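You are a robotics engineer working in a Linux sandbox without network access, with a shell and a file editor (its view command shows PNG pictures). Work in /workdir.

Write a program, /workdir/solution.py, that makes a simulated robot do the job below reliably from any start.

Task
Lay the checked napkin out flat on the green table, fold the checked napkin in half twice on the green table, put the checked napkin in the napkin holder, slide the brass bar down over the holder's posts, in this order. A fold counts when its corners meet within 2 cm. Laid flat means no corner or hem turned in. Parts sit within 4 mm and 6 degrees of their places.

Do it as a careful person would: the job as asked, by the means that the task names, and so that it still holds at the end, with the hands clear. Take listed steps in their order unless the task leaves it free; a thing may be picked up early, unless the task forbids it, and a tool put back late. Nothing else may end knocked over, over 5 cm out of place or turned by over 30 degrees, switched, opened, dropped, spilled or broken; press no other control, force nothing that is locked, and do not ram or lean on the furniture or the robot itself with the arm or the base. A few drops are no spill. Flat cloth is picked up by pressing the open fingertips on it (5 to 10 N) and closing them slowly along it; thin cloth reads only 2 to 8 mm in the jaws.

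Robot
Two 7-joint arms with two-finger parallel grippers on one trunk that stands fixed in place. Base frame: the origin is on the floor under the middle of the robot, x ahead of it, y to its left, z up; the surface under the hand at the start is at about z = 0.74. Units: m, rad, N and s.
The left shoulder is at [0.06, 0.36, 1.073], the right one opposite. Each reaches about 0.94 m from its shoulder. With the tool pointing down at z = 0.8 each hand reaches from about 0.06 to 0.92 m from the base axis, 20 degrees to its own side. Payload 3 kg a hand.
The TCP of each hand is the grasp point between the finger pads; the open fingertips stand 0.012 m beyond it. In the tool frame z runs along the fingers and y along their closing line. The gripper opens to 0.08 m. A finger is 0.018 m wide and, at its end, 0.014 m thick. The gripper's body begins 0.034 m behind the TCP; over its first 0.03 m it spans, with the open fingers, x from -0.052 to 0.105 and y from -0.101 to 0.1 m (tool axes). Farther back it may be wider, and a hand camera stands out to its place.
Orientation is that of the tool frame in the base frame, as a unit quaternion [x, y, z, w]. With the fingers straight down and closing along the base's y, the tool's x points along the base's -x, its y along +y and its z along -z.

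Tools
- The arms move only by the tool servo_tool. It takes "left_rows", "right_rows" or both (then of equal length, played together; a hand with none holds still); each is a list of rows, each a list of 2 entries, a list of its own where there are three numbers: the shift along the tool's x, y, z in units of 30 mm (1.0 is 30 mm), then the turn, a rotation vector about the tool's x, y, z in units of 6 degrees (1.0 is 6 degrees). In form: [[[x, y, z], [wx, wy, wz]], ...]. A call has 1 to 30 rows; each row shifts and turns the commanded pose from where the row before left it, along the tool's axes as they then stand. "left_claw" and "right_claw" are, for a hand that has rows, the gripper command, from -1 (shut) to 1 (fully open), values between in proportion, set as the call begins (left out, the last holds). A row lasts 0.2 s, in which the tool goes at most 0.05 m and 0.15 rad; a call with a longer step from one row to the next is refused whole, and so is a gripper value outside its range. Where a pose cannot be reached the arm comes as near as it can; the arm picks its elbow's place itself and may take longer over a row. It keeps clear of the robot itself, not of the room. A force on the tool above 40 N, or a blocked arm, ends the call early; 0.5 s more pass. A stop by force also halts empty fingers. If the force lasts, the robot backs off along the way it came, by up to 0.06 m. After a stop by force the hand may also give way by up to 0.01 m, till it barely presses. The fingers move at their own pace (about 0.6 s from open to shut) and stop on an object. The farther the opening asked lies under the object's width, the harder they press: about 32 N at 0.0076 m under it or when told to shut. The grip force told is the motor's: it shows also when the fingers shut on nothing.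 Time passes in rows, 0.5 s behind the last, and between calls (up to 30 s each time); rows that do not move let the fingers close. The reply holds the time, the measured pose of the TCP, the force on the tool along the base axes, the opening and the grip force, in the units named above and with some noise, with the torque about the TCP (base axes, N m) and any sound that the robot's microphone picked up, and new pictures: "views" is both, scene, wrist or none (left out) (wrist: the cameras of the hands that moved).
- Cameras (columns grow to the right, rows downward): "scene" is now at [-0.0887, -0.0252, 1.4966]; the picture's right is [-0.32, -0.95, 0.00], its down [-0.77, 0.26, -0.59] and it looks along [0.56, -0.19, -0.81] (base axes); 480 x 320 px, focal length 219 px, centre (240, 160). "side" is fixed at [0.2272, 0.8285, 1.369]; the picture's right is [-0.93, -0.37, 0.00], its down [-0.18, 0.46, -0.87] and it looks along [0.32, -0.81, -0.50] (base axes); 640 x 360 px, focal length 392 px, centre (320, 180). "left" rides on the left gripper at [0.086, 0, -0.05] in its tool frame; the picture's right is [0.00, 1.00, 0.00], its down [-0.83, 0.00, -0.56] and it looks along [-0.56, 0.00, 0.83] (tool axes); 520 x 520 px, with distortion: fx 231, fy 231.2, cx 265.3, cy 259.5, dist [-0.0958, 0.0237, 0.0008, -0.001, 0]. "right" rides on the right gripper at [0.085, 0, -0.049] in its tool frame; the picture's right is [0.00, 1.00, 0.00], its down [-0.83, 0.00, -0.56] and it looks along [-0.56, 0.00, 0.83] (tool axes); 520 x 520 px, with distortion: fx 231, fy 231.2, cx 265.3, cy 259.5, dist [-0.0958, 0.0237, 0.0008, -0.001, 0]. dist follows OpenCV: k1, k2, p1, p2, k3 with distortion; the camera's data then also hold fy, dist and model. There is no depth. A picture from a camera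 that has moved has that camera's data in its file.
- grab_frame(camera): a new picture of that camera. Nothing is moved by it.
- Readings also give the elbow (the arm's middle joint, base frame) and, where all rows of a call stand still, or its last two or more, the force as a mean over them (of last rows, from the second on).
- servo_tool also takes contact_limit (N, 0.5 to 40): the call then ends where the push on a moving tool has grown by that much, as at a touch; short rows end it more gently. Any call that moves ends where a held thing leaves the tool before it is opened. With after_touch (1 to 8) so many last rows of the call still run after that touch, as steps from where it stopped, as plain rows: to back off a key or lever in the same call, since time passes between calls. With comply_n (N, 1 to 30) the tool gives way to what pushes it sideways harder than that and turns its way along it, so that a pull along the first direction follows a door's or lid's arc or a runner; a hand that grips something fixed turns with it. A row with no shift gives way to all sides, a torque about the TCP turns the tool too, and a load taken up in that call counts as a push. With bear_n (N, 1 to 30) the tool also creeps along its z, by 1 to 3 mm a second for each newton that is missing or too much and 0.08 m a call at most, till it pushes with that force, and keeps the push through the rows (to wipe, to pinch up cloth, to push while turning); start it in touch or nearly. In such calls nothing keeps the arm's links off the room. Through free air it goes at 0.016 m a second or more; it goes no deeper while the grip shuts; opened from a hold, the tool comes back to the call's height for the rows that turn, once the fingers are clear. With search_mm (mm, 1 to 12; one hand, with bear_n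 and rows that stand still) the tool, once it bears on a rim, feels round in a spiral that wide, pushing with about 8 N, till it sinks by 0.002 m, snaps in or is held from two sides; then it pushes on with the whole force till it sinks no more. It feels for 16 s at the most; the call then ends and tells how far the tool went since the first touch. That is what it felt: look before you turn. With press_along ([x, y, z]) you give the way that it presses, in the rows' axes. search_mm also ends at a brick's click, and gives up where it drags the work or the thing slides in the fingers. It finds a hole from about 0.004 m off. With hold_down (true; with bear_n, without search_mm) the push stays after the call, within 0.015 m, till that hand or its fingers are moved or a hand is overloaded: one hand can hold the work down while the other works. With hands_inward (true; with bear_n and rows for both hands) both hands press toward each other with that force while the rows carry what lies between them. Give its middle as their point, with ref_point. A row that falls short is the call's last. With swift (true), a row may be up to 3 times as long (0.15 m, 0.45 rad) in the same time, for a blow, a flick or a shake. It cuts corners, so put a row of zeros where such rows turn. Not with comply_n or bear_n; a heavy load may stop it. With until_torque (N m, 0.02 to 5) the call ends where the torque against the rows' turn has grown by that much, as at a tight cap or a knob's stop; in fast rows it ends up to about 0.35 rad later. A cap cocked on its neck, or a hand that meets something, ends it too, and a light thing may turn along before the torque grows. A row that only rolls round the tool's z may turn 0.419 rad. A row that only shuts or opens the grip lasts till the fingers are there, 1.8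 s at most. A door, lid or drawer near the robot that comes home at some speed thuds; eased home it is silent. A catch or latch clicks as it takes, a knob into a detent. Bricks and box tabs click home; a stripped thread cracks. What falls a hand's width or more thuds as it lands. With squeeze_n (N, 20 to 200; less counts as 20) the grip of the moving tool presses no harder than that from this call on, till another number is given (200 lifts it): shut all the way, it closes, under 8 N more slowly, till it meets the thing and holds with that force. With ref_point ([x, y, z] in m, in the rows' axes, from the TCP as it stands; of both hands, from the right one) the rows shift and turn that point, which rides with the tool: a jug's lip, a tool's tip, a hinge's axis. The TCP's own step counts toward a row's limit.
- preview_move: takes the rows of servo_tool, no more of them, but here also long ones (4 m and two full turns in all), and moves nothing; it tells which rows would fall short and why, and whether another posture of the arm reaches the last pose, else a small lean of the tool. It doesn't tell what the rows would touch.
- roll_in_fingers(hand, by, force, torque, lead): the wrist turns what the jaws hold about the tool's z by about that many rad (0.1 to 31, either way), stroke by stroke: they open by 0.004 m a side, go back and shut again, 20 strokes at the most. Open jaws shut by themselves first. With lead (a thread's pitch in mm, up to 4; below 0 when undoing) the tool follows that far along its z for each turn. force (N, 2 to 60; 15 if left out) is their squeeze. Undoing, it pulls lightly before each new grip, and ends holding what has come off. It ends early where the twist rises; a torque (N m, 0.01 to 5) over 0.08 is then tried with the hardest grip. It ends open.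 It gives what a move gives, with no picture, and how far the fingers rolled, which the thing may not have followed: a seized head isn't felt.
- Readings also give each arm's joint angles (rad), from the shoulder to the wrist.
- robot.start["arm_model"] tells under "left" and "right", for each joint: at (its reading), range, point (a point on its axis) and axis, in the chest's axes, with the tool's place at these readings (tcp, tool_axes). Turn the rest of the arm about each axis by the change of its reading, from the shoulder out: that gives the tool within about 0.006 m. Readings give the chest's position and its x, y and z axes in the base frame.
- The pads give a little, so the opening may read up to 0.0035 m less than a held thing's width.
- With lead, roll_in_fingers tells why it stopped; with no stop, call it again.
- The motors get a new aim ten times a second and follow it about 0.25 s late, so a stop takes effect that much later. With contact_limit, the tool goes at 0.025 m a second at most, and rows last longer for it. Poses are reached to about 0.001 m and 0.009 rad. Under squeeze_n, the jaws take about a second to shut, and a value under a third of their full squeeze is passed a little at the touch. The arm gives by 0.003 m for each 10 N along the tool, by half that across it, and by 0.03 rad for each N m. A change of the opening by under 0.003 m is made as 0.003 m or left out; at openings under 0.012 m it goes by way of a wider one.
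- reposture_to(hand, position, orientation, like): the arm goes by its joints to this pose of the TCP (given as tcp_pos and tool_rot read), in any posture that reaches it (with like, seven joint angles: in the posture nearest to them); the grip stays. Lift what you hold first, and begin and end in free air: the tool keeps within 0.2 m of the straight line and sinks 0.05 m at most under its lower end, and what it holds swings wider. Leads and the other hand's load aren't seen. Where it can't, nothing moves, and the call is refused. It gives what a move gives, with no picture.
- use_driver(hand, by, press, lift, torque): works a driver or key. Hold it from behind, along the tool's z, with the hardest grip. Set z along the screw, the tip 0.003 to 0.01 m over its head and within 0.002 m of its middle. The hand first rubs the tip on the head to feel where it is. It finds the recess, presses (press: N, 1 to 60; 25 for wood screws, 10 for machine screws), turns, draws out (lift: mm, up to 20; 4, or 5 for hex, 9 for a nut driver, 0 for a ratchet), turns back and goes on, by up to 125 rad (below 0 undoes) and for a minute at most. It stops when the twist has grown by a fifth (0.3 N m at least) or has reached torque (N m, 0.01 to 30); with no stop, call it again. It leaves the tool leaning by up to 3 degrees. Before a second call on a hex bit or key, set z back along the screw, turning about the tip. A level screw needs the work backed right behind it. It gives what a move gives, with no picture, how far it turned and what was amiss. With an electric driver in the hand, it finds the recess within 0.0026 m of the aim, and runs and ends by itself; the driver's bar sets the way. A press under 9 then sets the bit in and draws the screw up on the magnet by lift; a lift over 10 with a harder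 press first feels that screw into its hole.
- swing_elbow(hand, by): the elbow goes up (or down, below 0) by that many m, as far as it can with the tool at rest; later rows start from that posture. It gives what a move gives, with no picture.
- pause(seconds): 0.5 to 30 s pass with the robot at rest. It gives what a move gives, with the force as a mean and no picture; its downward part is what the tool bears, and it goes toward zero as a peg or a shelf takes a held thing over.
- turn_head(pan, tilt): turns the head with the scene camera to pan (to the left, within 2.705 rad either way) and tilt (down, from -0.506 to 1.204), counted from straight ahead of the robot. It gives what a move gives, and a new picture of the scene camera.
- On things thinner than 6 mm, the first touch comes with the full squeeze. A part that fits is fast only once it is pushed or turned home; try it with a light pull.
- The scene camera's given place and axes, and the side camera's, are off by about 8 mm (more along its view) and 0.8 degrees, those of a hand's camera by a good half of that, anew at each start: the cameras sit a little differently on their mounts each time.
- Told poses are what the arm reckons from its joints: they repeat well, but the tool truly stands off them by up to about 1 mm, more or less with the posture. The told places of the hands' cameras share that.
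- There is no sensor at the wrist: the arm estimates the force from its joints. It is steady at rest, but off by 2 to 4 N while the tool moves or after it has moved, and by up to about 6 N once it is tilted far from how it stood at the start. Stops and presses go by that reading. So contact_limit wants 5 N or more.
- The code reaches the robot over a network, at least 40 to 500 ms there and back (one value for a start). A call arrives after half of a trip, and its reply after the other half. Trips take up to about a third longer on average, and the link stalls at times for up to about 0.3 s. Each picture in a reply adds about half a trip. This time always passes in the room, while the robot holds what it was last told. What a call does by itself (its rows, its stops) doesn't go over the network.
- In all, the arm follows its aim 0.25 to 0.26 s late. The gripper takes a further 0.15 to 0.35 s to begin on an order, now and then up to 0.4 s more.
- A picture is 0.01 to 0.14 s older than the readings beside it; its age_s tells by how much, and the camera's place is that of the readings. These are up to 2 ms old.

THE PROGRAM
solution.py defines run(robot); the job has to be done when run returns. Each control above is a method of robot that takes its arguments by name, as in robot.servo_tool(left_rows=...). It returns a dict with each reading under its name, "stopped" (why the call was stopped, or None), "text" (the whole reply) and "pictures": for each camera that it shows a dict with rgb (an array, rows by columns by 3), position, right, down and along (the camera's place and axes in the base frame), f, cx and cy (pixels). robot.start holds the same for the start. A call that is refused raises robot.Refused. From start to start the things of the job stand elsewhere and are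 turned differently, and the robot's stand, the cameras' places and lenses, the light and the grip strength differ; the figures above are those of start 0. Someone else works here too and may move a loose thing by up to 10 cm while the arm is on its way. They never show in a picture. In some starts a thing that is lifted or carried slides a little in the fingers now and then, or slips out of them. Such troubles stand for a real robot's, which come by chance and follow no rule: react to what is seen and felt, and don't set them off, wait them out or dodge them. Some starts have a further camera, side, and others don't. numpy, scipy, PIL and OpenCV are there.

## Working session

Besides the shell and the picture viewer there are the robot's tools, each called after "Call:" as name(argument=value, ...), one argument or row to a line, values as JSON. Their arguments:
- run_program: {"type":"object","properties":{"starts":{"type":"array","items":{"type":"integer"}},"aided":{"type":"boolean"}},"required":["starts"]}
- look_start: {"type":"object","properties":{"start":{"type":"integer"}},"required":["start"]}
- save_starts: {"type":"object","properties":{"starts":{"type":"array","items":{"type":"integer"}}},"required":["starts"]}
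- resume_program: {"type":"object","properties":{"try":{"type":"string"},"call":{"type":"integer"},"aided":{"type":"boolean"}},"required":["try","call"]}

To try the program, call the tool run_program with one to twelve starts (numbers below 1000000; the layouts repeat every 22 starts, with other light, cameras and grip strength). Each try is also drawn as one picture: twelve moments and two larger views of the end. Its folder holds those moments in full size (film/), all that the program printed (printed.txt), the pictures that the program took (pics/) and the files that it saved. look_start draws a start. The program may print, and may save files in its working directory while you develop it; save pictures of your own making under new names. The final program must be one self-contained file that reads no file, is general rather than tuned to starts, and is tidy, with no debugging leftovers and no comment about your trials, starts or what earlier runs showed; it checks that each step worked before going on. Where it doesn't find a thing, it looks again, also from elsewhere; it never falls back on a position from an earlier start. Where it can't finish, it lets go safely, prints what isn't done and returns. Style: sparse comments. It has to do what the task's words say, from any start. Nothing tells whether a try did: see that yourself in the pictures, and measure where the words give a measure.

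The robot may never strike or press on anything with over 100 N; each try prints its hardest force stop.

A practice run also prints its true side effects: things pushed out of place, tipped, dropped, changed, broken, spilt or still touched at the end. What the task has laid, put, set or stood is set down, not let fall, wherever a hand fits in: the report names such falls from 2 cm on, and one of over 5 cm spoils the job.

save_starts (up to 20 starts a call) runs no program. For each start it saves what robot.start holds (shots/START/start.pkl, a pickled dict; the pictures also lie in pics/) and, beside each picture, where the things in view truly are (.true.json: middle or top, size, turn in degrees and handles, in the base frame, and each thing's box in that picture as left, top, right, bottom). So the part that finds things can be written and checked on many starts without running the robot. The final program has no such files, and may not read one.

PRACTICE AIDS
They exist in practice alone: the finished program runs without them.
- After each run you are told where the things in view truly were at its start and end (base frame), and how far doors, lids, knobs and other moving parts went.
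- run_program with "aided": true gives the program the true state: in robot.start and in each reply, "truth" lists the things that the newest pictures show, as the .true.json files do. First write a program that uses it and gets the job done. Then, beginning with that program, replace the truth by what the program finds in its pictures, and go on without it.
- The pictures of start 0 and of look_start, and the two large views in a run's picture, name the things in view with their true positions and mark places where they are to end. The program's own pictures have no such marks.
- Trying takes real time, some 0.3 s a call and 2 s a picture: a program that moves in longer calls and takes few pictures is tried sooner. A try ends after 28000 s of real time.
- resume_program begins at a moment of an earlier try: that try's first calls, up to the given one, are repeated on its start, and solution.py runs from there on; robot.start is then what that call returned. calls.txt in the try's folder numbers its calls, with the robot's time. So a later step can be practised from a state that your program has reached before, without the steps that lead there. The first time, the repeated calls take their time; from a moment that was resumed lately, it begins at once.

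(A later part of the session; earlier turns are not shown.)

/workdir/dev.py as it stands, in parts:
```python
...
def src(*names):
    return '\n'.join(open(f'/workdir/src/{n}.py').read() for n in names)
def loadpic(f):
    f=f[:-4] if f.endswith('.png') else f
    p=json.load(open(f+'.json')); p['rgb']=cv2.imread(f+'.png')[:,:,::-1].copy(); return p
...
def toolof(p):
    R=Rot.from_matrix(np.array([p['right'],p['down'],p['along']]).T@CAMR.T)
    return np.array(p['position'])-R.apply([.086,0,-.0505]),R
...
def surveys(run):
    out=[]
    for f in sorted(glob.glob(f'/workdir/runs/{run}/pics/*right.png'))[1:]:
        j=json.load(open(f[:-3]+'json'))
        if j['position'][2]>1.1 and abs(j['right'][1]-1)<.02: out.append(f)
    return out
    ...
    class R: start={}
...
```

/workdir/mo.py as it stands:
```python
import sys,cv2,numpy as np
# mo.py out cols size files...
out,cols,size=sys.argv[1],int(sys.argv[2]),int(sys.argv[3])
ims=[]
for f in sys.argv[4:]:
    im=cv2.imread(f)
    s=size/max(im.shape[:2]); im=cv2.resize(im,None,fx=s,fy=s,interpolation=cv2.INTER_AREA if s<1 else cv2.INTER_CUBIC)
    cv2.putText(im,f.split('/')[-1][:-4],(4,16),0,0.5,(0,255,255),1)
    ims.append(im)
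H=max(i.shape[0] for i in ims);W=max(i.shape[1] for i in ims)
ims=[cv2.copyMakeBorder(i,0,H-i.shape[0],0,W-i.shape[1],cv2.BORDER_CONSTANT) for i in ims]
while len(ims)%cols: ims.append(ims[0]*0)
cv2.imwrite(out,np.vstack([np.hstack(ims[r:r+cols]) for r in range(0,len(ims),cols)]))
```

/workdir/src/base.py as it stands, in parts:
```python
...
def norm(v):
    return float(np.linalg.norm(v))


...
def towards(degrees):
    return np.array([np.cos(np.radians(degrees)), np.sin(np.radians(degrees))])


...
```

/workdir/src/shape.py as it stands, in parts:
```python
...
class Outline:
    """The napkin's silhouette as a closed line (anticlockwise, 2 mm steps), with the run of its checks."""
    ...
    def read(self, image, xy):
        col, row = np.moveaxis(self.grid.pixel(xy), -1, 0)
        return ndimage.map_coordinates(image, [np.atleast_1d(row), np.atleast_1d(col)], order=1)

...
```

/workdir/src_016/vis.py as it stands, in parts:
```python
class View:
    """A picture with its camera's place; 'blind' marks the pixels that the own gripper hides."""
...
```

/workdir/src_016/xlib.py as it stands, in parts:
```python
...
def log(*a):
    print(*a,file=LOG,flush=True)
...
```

View /workdir/v/b.png

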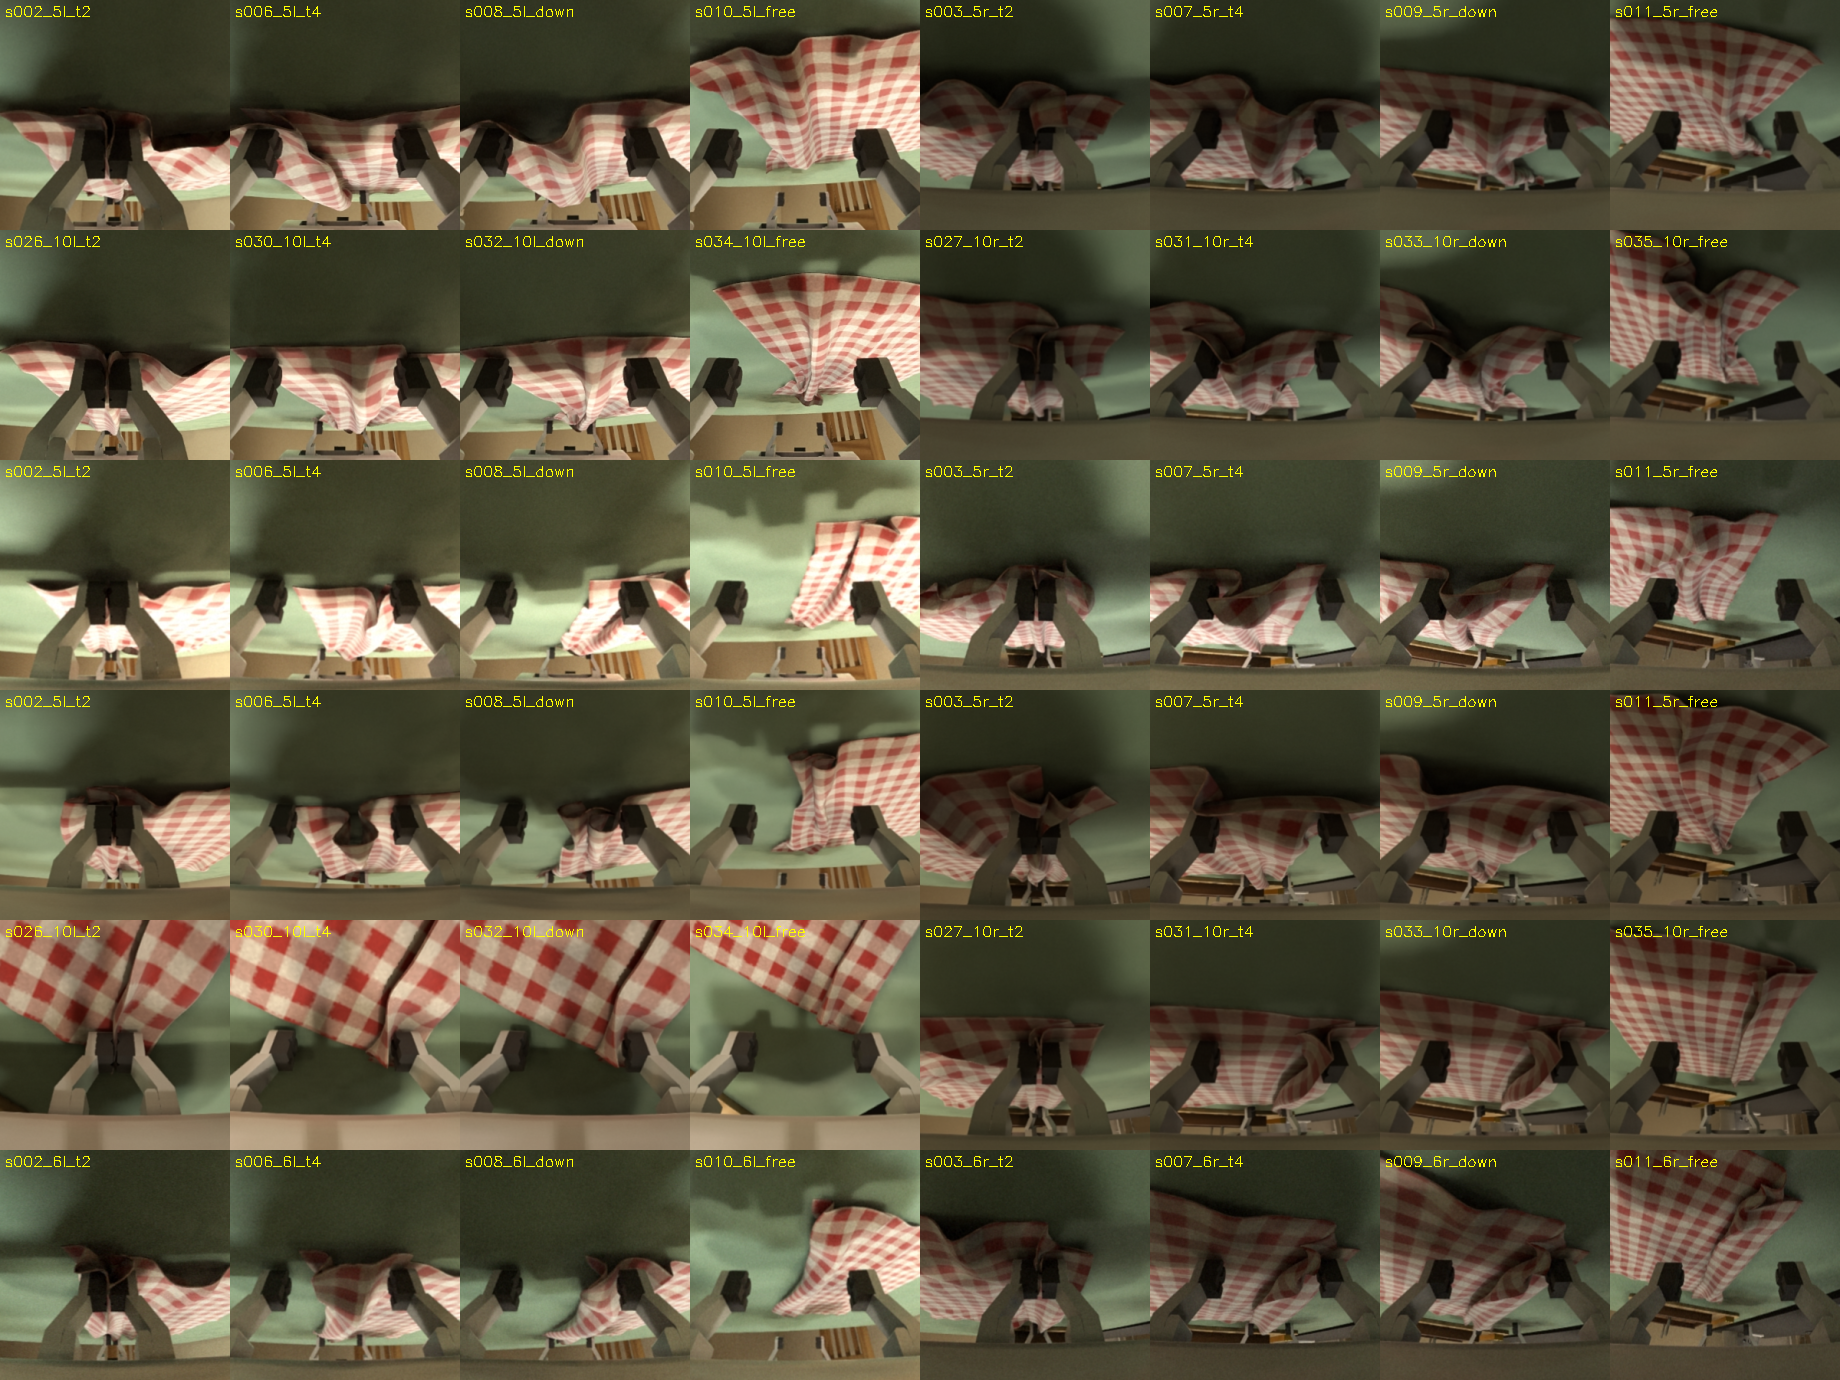

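```bash
cd /workdir; grep -B3 -A1 -E "!! (53|67|68) " runs/020_start16/log.txt | cut -c1-250; echo; grep -B2 -E "!! (57|66) " runs/020_start5/log.txt | cut -c1-250;  echo; grep -B3 -A2 -E "!! (60) " runs/020_start18/log.txt | cut -c1-250; echo; for s in 11 2 16 18; do grep -B1 -E "PREVIEW" runs/020_start$s/log.txt | grep -v PREVIEW| cut -c1-200; done
```

```text
flat? [0.333 0.291] [0.015 0.027 0.139 0.004] 0.671
pair {'odds': 0.7770863545906438, 'neat': False, 'ends': (array([ 0.594, -0.308]), array([ 0.423, -0.476])), 'body': 1.0, 'ready': False} [False, False]
pair {'odds': 0.21685054315379587, 'neat': False, 'ends': (array([ 0.423, -0.455]), array([ 0.584, -0.629])), 'body': 1.0, 'ready': False} [False, True]
   !! 53 servo_tool 120.2 stopped in row 2 (right hand): the force on the tool passed its limit at 40 N (the readings are from after the stop); the commanded pose is now the measured one
   !! 56 servo_tool 122.7 stopped in row 2 (right hand): the force on the tool passed its limit at 40 N (the readings are from after the stop); the commanded pose is now the measured one
--
   again
shut t129 | l [0.413 0.03  1.01 ] Fz-0.5 g0.0798 0.1 q3,7=0.6,-1.1 | r [ 0.423 -0.453  0.754] Fz3.2 g0.002 10.7 q3,7=-0.0,0.4
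lift t131 | l [0.413 0.03  1.01 ] Fz-1.2 g0.0798 0.0 q3,7=0.6,-1.1 | r [ 0.424 -0.453  0.784] Fz-0.6 g0.002 10.8 q3,7=-0.1,0.4
   !! 67 servo_tool 141.6 right hand out of reach, approached as far as the arm can: row 2 (row 2: joint 4 at its end (1 is at the shoulder); short by 0.03 m and 0.0 rad)
REPOSTURE right False
   !! 68 reposture_to 144.1 stopped (right hand): the force on the tool passed its limit at 50 N (the readings are from after the stop); the commanded pose is now the measured one
REPOSTURE right True

shut t113 | l [0.412 0.03  1.01 ] Fz-0.2 g0.0799 0.1 q3,7=-0.0,-1.0 | r [ 0.472 -0.399  0.754] Fz7.5 g0.0021 33.9 q3,7=0.2,-0.6
lift t114 | l [0.412 0.03  1.01 ] Fz-0.1 g0.0799 0.1 q3,7=-0.0,-1.0 | r [ 0.471 -0.399  0.781] Fz-3.9 g0.0021 33.5 q3,7=0.2,-0.7
   !! 57 servo_tool 119.8 right hand out of reach, approached as far as the arm can: row 4 (row 4: joint 4 at its end (1 is at the shoulder); short by 0.013 m and 0.0 rad)
--
flat? [0.326 0.283] [0.013 0.003 0.168 0.019] 0.634
pair {'odds': -1.0593629806209754, 'neat': False, 'ends': (array([ 0.382, -0.327]), array([ 0.31 , -0.545])), 'body': 1.0, 'ready': True} [True, True]
   !! 66 servo_tool 134.8 stopped in row 2 (right hand): the force on the tool passed its limit at 40 N (the readings are from after the stop); the commanded pose is now the measured one

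flat? [0.396 0.249] [0.002 0.003 0.114 0.136] 0.598
pair {'odds': -0.2136444648329896, 'neat': False, 'ends': (array([ 0.314, -0.325]), array([ 0.549, -0.471])), 'body': -1.0, 'ready': True} [True, True]
bear t136 | l [ 0.351 -0.323  0.754] Fz6.3 g0.06 0.1 q3,7=-0.1,0.8 | r [ 0.551 -0.473  0.755] Fz7.0 g0.06 0.0 q3,7=0.1,-2.9
   !! 60 servo_tool 137.7 stopped in row 1 (left hand): the force on the tool passed its limit at 40 N (the readings are from after the stop); the commanded pose is now the measured one
   again
shut t139 | l [ 0.351 -0.324  0.754] Fz4.8 g0.0025 7.6 q3,7=-0.1,0.8 | r [ 0.552 -0.474  0.755] Fz6.7 g0.0029 4.5 q3,7=0.1,-2.9

pair {'odds': -0.154017057827666, 'neat': False, 'ends': (array([ 0.26 , -0.417]), array([ 0.506, -0.527])), 'body': -1.0, 'ready': True} [True, True]
--
pair {'odds': 0.5018485514922358, 'neat': False, 'ends': (array([ 0.29 , -0.381]), array([ 0.525, -0.489])), 'body': -1.0, 'ready': True} [True, True]
--
pair {'odds': -2.454291330444015, 'neat': False, 'ends': (array([ 0.285, -0.378]), array([ 0.524, -0.488])), 'body': -1.0, 'ready': True} [True, True]
pair {'odds': 2.1144887794966856, 'neat': False, 'ends': (array([ 0.307, -0.366]), array([ 0.545, -0.465])), 'body': -1.0, 'ready': True} [True, True]
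   stretch [array([ 0.295, -0.399]), array([ 0.679, -0.547])] [True, True]
right hand would fall short: row 7 (row 7: 
   stretch [array([ 0.299, -0.351]), array([ 0.648, -0.486])] [True, True]
```

```bash
cd /workdir; python3 - <<'EOF'
import glob,re,numpy as np
S=[];D=[]
for f in glob.glob('runs/0[12]*/log.txt'):
    for m in re.finditer(r'(\[\[.*\]\]) ([\d.]+) top',open(f).read()):
        c=np.array(eval(m[1])); S+=list(np.linalg.norm(c-np.roll(c,1,0),axis=1)); D+=list(np.linalg.norm(c[:2]-c[2:],axis=1))
print(np.histogram(S,np.arange(.31,.36,.003))); print(np.sort(D)[-12:].round(3))
EOF
cat shots/0/pics/000_right.true.json | head -c 900; python3 mo.py v/b.png 3 600 runs/020_start2/d07*.png runs/020_start20/d07*.png runs/020_start0/d09*.png runs/020_start3/d11*.png runs/020_start3/d04*.png runs/020_start16/d05*.png
```

```text
(array([17, 24, 25, 27, 26, 38, 31, 14,  6,  1,  0,  0,  0,  0,  0,  0]), array([0.31 , 0.313, 0.316, 0.319, 0.322, 0.325, 0.328, 0.331, 0.334,
       0.337, 0.34 , 0.343, 0.346, 0.349, 0.352, 0.355, 0.358]))
[0.459 0.459 0.46  0.461 0.463 0.465 0.468 0.47  0.475 0.478 0.478 0.48 ]
{"time_s": 0.0, "things": [{"name": "checked napkin", "centre": [0.598, -0.769, 0.763], "corners": [[0.685, -0.722, 0.751], [0.462, -0.673, 0.743], [0.474, -0.729, 0.769], [0.638, -0.844, 0.741]], "top_z": 0.805, "own_corners": [[0.69, -0.733, 0.741], [0.639, -0.831, 0.746], [0.643, -0.822, 0.763], [0.462, -0.673, 0.743]], "lies_open": 0.22, "box": [77, 235, 149, 332]}, {"name": "green table", "top": [0.646, -0.3, 0.74], "size": [1.16, 0.762], "yaw": -90.0}, {"name": "napkin holder", "top": [0.492, -0.02, 0.756], "size": [0.206, 0.206], "yaw": -90.0}, {"name": "brass bar", "centre": [0.327, -0.02, 0.757], "size": [0.258, 0.026, 0.014], "yaw": -90.0, "tilt": 0, "foot_top_z":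 [0.75, 0.764], "box": [459, 151, 529, 174]}, {"name": "napkin holder", "centre": [0.492, -0.02, 0.784], "size": [0.25, 0.226, 0.068], "yaw": -90.0, "tilt": 0, "foot_top_z": [0.75, 0.818], "box": [406, 193, 530, 304]},
```

View /workdir/v/b.png

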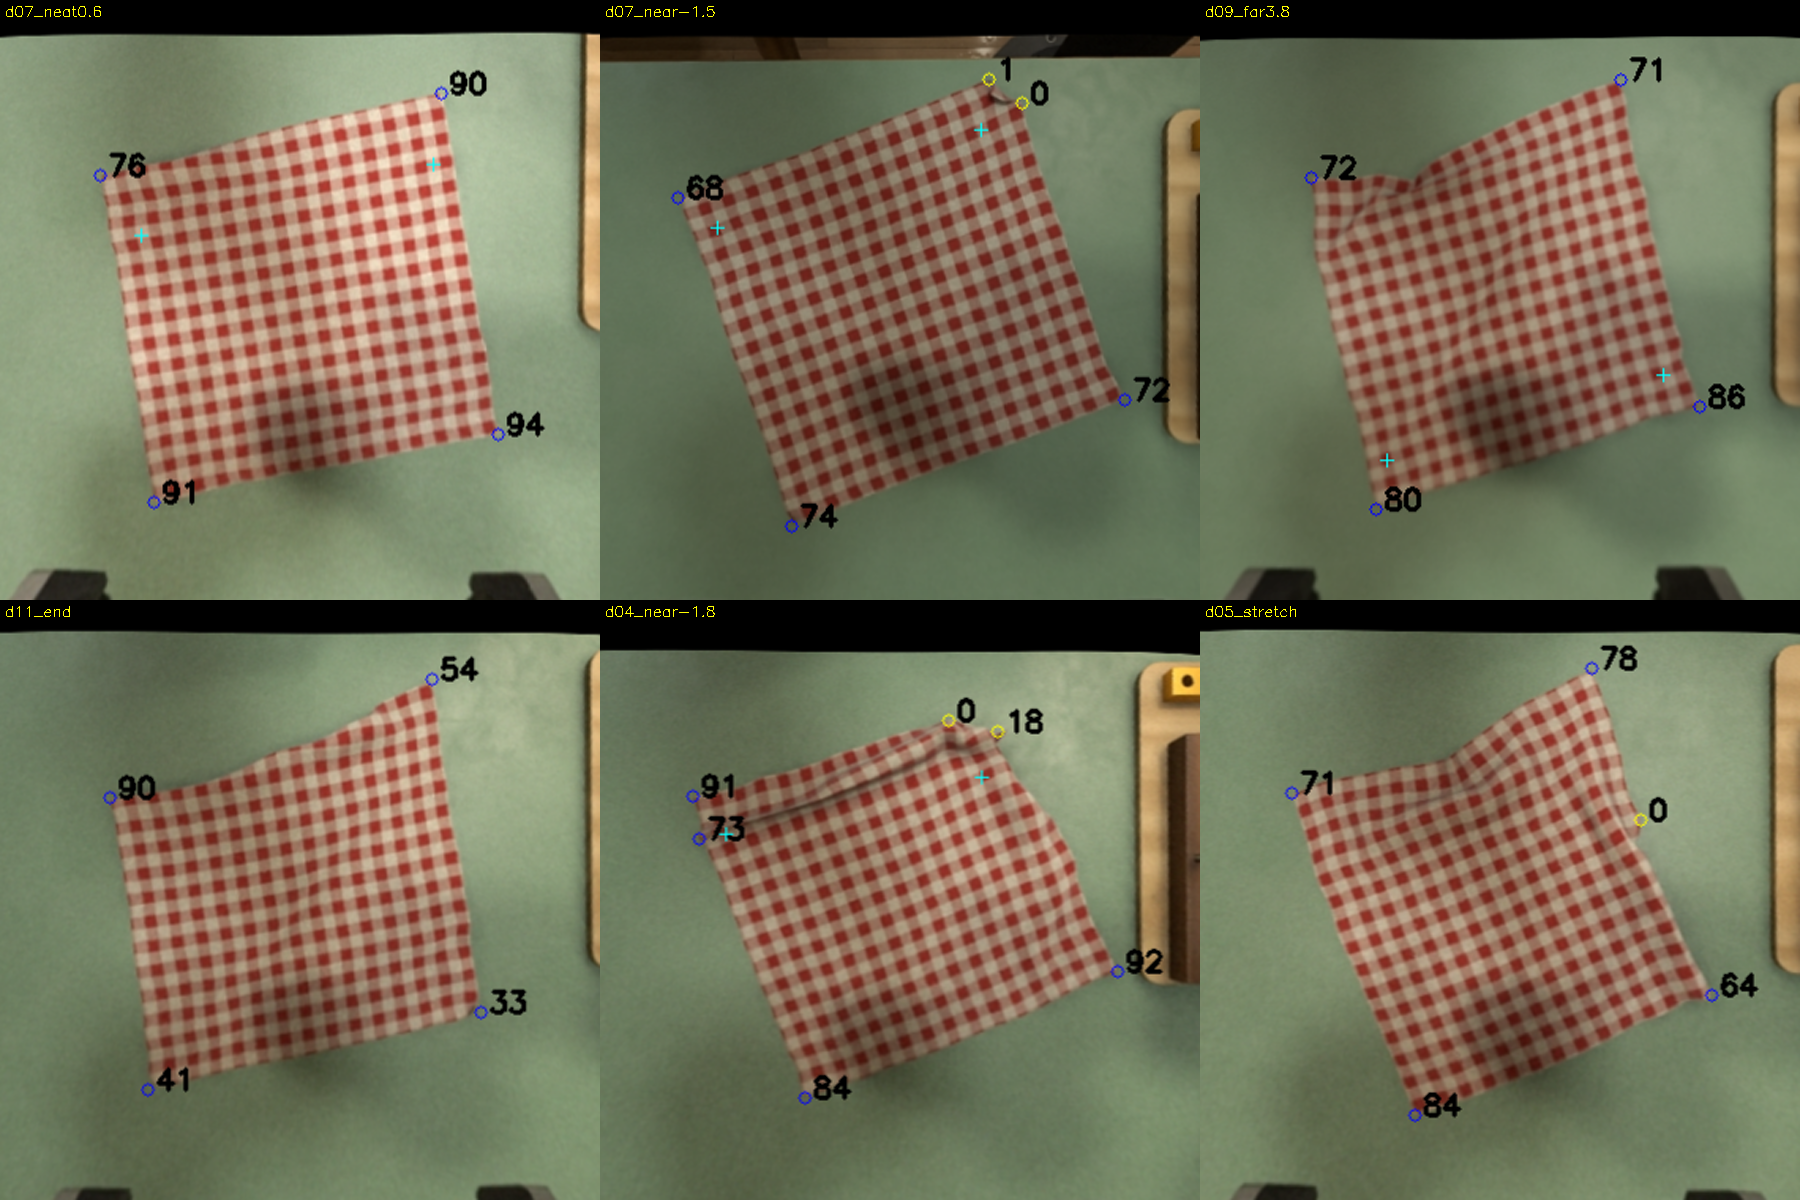

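```bash
cd /workdir; cat dev.py t7.py | head -70; cat runs/020_start2/pics/$(ls runs/020_start2/pics | grep json | sed -n 8p) | head -c 700; ls runs/020_start2/pics | head -8; head -12 runs/020_start2/calls.txt | cut -c1-150
```

```text
import json,pickle,glob,os,sys
import numpy as np,cv2
from scipy.spatial.transform import Rotation as Rot
np.set_printoptions(precision=4,suppress=True,linewidth=200)
def src(*names):
    return '\n'.join(open(f'/workdir/src/{n}.py').read() for n in names)
def loadpic(f):
    f=f[:-4] if f.endswith('.png') else f
    p=json.load(open(f+'.json')); p['rgb']=cv2.imread(f+'.png')[:,:,::-1].copy(); return p
CAMR=np.array([[0,1,0],[-.827,0,-.562],[-.562,0,.827]]).T
def toolof(p):
    R=Rot.from_matrix(np.array([p['right'],p['down'],p['along']]).T@CAMR.T)
    return np.array(p['position'])-R.apply([.086,0,-.0505]),R
def save(name,ims,cols=4,size=None):
    ims=[np.clip(i,0,255).astype(np.uint8) for i in ims]
    ims=[np.dstack([i]*3) if i.ndim==2 else i for i in ims]
    if size: ims=[cv2.resize(i,None,fx=size/max(i.shape[:2]),fy=size/max(i.shape[:2]),interpolation=cv2.INTER_AREA) for i in ims]
    H=max(i.shape[0] for i in ims);W=max(i.shape[1] for i in ims)
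    ims=[cv2.copyMakeBorder(i,0,H-i.shape[0],0,W-i.shape[1],cv2.BORDER_CONSTANT) for i in ims]
    while len(ims)%cols: ims.append(ims[0]*0)
    cv2.imwrite(f'/workdir/v/{name}.png',np.vstack([np.hstack(ims[r:r+cols]) for r in range(0,len(ims),cols)])[:,:,::-1])
def surveys(run):
    out=[]
    for f in sorted(glob.glob(f'/workdir/runs/{run}/pics/*right.png'))[1:]:
        j=json.load(open(f[:-3]+'json'))
        if j['position'][2]>1.1 and abs(j['right'][1]-1)<.02: out.append(f)
    return out
def truthjob(Job,st_):
    class R: start={}
    j=Job(R); t=json.load(open(glob.glob(f'/workdir/shots/{st_%22}/pics/*scene.true.json')[0]))
    j.bot.s['truth']=t['things'] if isinstance(t,dict) else t
    j.find_layout(); return j
from dev import *
import re,ast
os.chdir('/tmp'); exec(src('base','vis','shape'))
def labelled(pre):
  for d in sorted(glob.glob('/workdir/runs/'+pre+'*')):
    run=d.split('/')[-1]
    ms=[m for m in (re.match(r'\s+K call (\d+) real \d+ (\[\[.*?\]\]) (\S+)',l) for l in open(d+'/log.txt')) if m]
    fs=surveys(run); ix=[int(f.split('/')[-1][:3]) for f in fs]
    fs=[f for f,i,j in zip(fs,ix,ix[1:]+[9999]) if j-i>4]
    if len(fs)!=len(ms): print('skip',run,len(fs),len(ms)); continue
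    for f,m in zip(fs,ms): yield run,f,np.array(ast.literal_eval(m[2])),m[3]
if __name__=='__main__':
    data=list(labelled('01[01]'))
    pickle.dump(data,open('/workdir/surv.pkl','wb'))
    last=None
    for run,f,K,op in data:
        p=loadpic(f); v=View(p,*toolof(p))
        sh=Outline(v,v.p[:2],.742)
        tips=sh.tips()
        hit=[min(tips,key=lambda t:norm(t['at']-k[:2])) for k in K]
        ex=[norm(t['at']-k[:2])<.025 for t,k in zip(hit,K)]
        adj=['%.0f'%(100*norm(K[i,:2]-K[i-1,:2])) for i in range(4) if ex[i] and ex[i-1] and norm(K[i,:2]-K[i-1,:2])>.14]
        false=['%d'%(10*t['score']) for t in tips if t['score']>.25 and min(norm(t['at']-k[:2]) for k in K)>.025]
        if run!=last: print('\n'+run[1:3],run[9:],end=': '); last=run
        print(op[1:],''.join('%d'%min(9,10*t['score']) if e else '.' for t,e in zip(hit,ex)),','.join(adj),'f'+''.join(false) if false else '',end='| ')
{"position": [0.4454, -0.4236, 1.1215], "right": [0.0019, 1.0, -0.0059], "down": [0.949, -0.0, 0.3154], "along": [0.3154, -0.0062, -0.9489], "f": 231.0, "cx": 265.3, "cy": 259.5, "fy": 231.2, "dist": [-0.0958, 0.0237, 0.0008, -0.001, 0], "model": "radial", "age_s": 0.048}000_left.json
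000_left.png
000_right.json
000_right.png
000_scene.json
000_scene.png
000_side.json
000_side.png
1 3.7 s servo_tool
2 7.4 s servo_tool
3 7.7 s grab_frame
4 13.6 s servo_tool
5 13.9 s grab_frame
6 17.4 s servo_tool
7 17.7 s grab_frame
8 20.9 s servo_tool
9 22.5 s servo_tool
10 23.9 s servo_tool
11 29.6 s servo_tool
12 31.2 s servo_tool
```

```bash
cd /workdir; cat > t10.py <<'EOF'
from dev import *
import re,ast
os.chdir('/tmp'); exec(src('base','vis','shape'))
def labelled(pre):
  for d in sorted(glob.glob('/workdir/runs/'+pre+'*')):
    run=d.split('/')[-1]; L=open(d+'/log.txt').read()
    ms=list(re.finditer(r'K call (\d+) real \d+ (\[\[.*?\]\]) (\S+)',L))
    fs=surveys(run); ix=[int(f.split('/')[-1][:3]) for f in fs]
    fs=[f for f,i,j in zip(fs,ix,ix[1:]+[9999]) if j-i>4]
    fs=fs[len(fs)-len(ms):]
    acts=[os.path.basename(f)[4:-4] for f in sorted(glob.glob(d+'/d[0-9]*.png'))]
    mount=np.array(re.search(r'CAL \S+ \[(.*)\]',L)[1].split(),float)
    if len(fs)!=len(ms): print('skip',run,len(fs),len(ms)); continue
    for f,m,a in zip(fs,ms,['']+acts):
        p=loadpic(f); t,R=toolof(p); v=View(p,t,R); v.p+=R.apply(mount)
        yield run,f,v,np.array(ast.literal_eval(m[2])),float(m[3]),a
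if __name__=='__main__':
  u,w=towards(20),towards(-70)
  for run,f,v,K,op,a in labelled(sys.argv[1]):
    if op<.72: continue
    sh=Outline(v,v.p[:2],.742)
    K=K[[np.argmax(K[:,:2]@d) for d in (-u-w,-u+w,u+w,u-w)]]
    P=sh.line[[np.argmax(sh.line@d) for d in (-u-w,-u+w,u+w,u-w)]]
    print(run[9:].ljust(3),a[:9].ljust(9),op,'%.2f'%(sh.area/.33**2),'NL NR FR FL off',(1000*np.linalg.norm(P-K[:,:2],axis=1)).round().astype(int),'z',(1000*(K[:,2]-.741)).round().astype(int),'sides',(1000*np.linalg.norm(P-np.roll(P,-1,0),axis=1)).round().astype(int))
EOF
python3 t10.py 020
```

```text
0   near1.2   0.75 0.75 NL NR FR FL off [19 21  2  9] z [10  0 17  0] sides [288 259 315 258]
0   far3.0    0.82 0.82 NL NR FR FL off [ 3  3 26  9] z [14 12  0  1] sides [316 278 306 281]
0   neat2.9   0.88 0.88 NL NR FR FL off [ 3  1 10  1] z [14 16  0 14] sides [293 323 322 305]
0   stretch   0.9 0.89 NL NR FR FL off [ 7  1 10  1] z [ 3 16  0 14] sides [305 322 319 320]
0   neat0.3   0.85 0.84 NL NR FR FL off [6 6 9 1] z [ 2  5  0 13] sides [286 308 323 284]
0   stretch   0.92 0.91 NL NR FR FL off [ 5  5 10  2] z [ 4  6  0 12] sides [307 314 317 317]
0   far3.8    0.8 0.80 NL NR FR FL off [ 3  5 25 38] z [7 6 0 1] sides [316 267 323 255]
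0   neat3.7   0.81 0.80 NL NR FR FL off [ 5  6 11 13] z [3 3 0 0] sides [292 254 320 300]
14  far3.0    0.75 0.82 NL NR FR FL off [10 18 40 34] z [ 0  0 14  0] sides [337 244 335 274]
16  neat1.4   0.89 0.91 NL NR FR FL off [ 6  6  2 15] z [0 0 0 1] sides [302 324 300 330]
16  stretch   0.89 0.91 NL NR FR FL off [ 6  5  0 16] z [0 0 0 1] sides [304 326 301 328]
16  neat0.3   0.77 0.79 NL NR FR FL off [29  5  2  7] z [0 0 0 0] sides [306 301 322 234]
16  neat2.4   0.77 0.79 NL NR FR FL off [4 4 2 3] z [4 3 0 0] sides [281 255 321 298]
16  near0.2   0.77 0.79 NL NR FR FL off [ 7 25  2  5] z [0 0 0 0] sides [304 235 304 259]
16  far0.9    0.73 0.77 NL NR FR FL off [ 5  1 28 16] z [ 0 10  0  0] sides [310 265 320 244]
18  neat0.5   0.78 0.86 NL NR FR FL off [40  3  9  6] z [ 1  0 15  0] sides [315 307 335 261]
18  stretch   0.78 0.86 NL NR FR FL off [37  2  9  7] z [ 1  0 15  0] sides [315 306 336 259]
18  neat0.1   0.81 0.89 NL NR FR FL off [35  3  8  7] z [ 0  0 12  0] sides [313 315 341 260]
18  stretch   0.79 0.86 NL NR FR FL off [36  2  3  6] z [0 0 0 0] sides [316 327 331 275]
18  neat0.1   0.74 0.81 NL NR FR FL off [32 43  4  6] z [0 0 0 0] sides [327 252 342 268]
18  stretch   0.74 0.81 NL NR FR FL off [36 44  3  6] z [0 0 0 0] sides [339 262 337 277]
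18  far3.6    0.79 0.86 NL NR FR FL off [21  1 32 37] z [0 0 0 0] sides [327 293 338 273]
2   far1.2    0.77 0.79 NL NR FR FL off [ 4  7  3 39] z [ 0  0 13  0] sides [321 306 327 238]
2   neat3.4   0.81 0.83 NL NR FR FL off [ 4 15  1  3] z [0 0 9 0] sides [315 285 330 267]
2   stretch   0.98 1.00 NL NR FR FL off [ 4 16  5  4] z [0 0 4 0] sides [330 313 330 326]
2   neat0.6   0.74 0.76 NL NR FR FL off [17 29  5  4] z [0 0 4 0] sides [328 232 328 269]
2   far1.3    0.78 0.81 NL NR FR FL off [21 16 43 29] z [0 0 0 0] sides [331 235 338 259]
2   neat3.7   0.78 0.80 NL NR FR FL off [16  1  5  4] z [12  0 18  0] sides [304 306 332 238]
20  far2.9    0.79 0.83 NL NR FR FL off [20  1 19 25] z [17  3  0  7] sides [314 257 316 276]
20  neat1.3   0.79 0.83 NL NR FR FL off [30  2  6  1] z [19  0 11  3] sides [326 270 333 228]
20  stretch   0.98 1.02 NL NR FR FL off [20  1  4  1] z [12  0 11  3] sides [313 325 333 326]
20  near-1.5  0.84 0.89 NL NR FR FL off [36  6  4 12] z [19  0 11  0] sides [332 289 332 270]
20  near-1.9  0.77 0.81 NL NR FR FL off [39 37 13 12] z [0 0 0 0] sides [327 247 337 256]
20  far3.7    0.74 0.78 NL NR FR FL off [22  2 30 48] z [8 6 0 0] sides [317 261 331 231]
3   near0.7   0.85 0.85 NL NR FR FL off [4 4 7 5] z [14  5  0  8] sides [301 301 319 252]
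3   far3.1    0.77 0.77 NL NR FR FL off [ 5 30  8  9] z [21  0  8  2] sides [316 239 305 284]
3   far1.6    0.74 0.75 NL NR FR FL off [ 5 28  7 29] z [0 0 0 0] sides [316 253 315 238]
3   neat2.3   0.86 0.86 NL NR FR FL off [ 4 44  8  7] z [ 6  0  0 11] sides [314 272 318 302]
3   stretch   0.86 0.86 NL NR FR FL off [ 6 44  8  4] z [ 3  0  0 11] sides [324 273 314 312]
7   near1.5   0.75 0.78 NL NR FR FL off [45 34 10  3] z [2 0 0 0] sides [329 252 325 235]
7   far2.4    0.75 0.79 NL NR FR FL off [11  1 59 32] z [0 0 0 4] sides [310 261 333 265]
7   neat2.2   0.78 0.82 NL NR FR FL off [12  2  2 20] z [0 7 0 0] sides [304 316 311 235]
7   far0.4    0.8 0.83 NL NR FR FL off [13 13 26 24] z [ 0  0  0 14] sides [322 286 338 247]
7   neat2.7   0.76 0.78 NL NR FR FL off [14 33  3 17] z [0 0 0 0] sides [321 218 318 301]
7   far1.8    0.78 0.81 NL NR FR FL off [14 18 28 13] z [0 3 0 0] sides [329 269 325 264]
```

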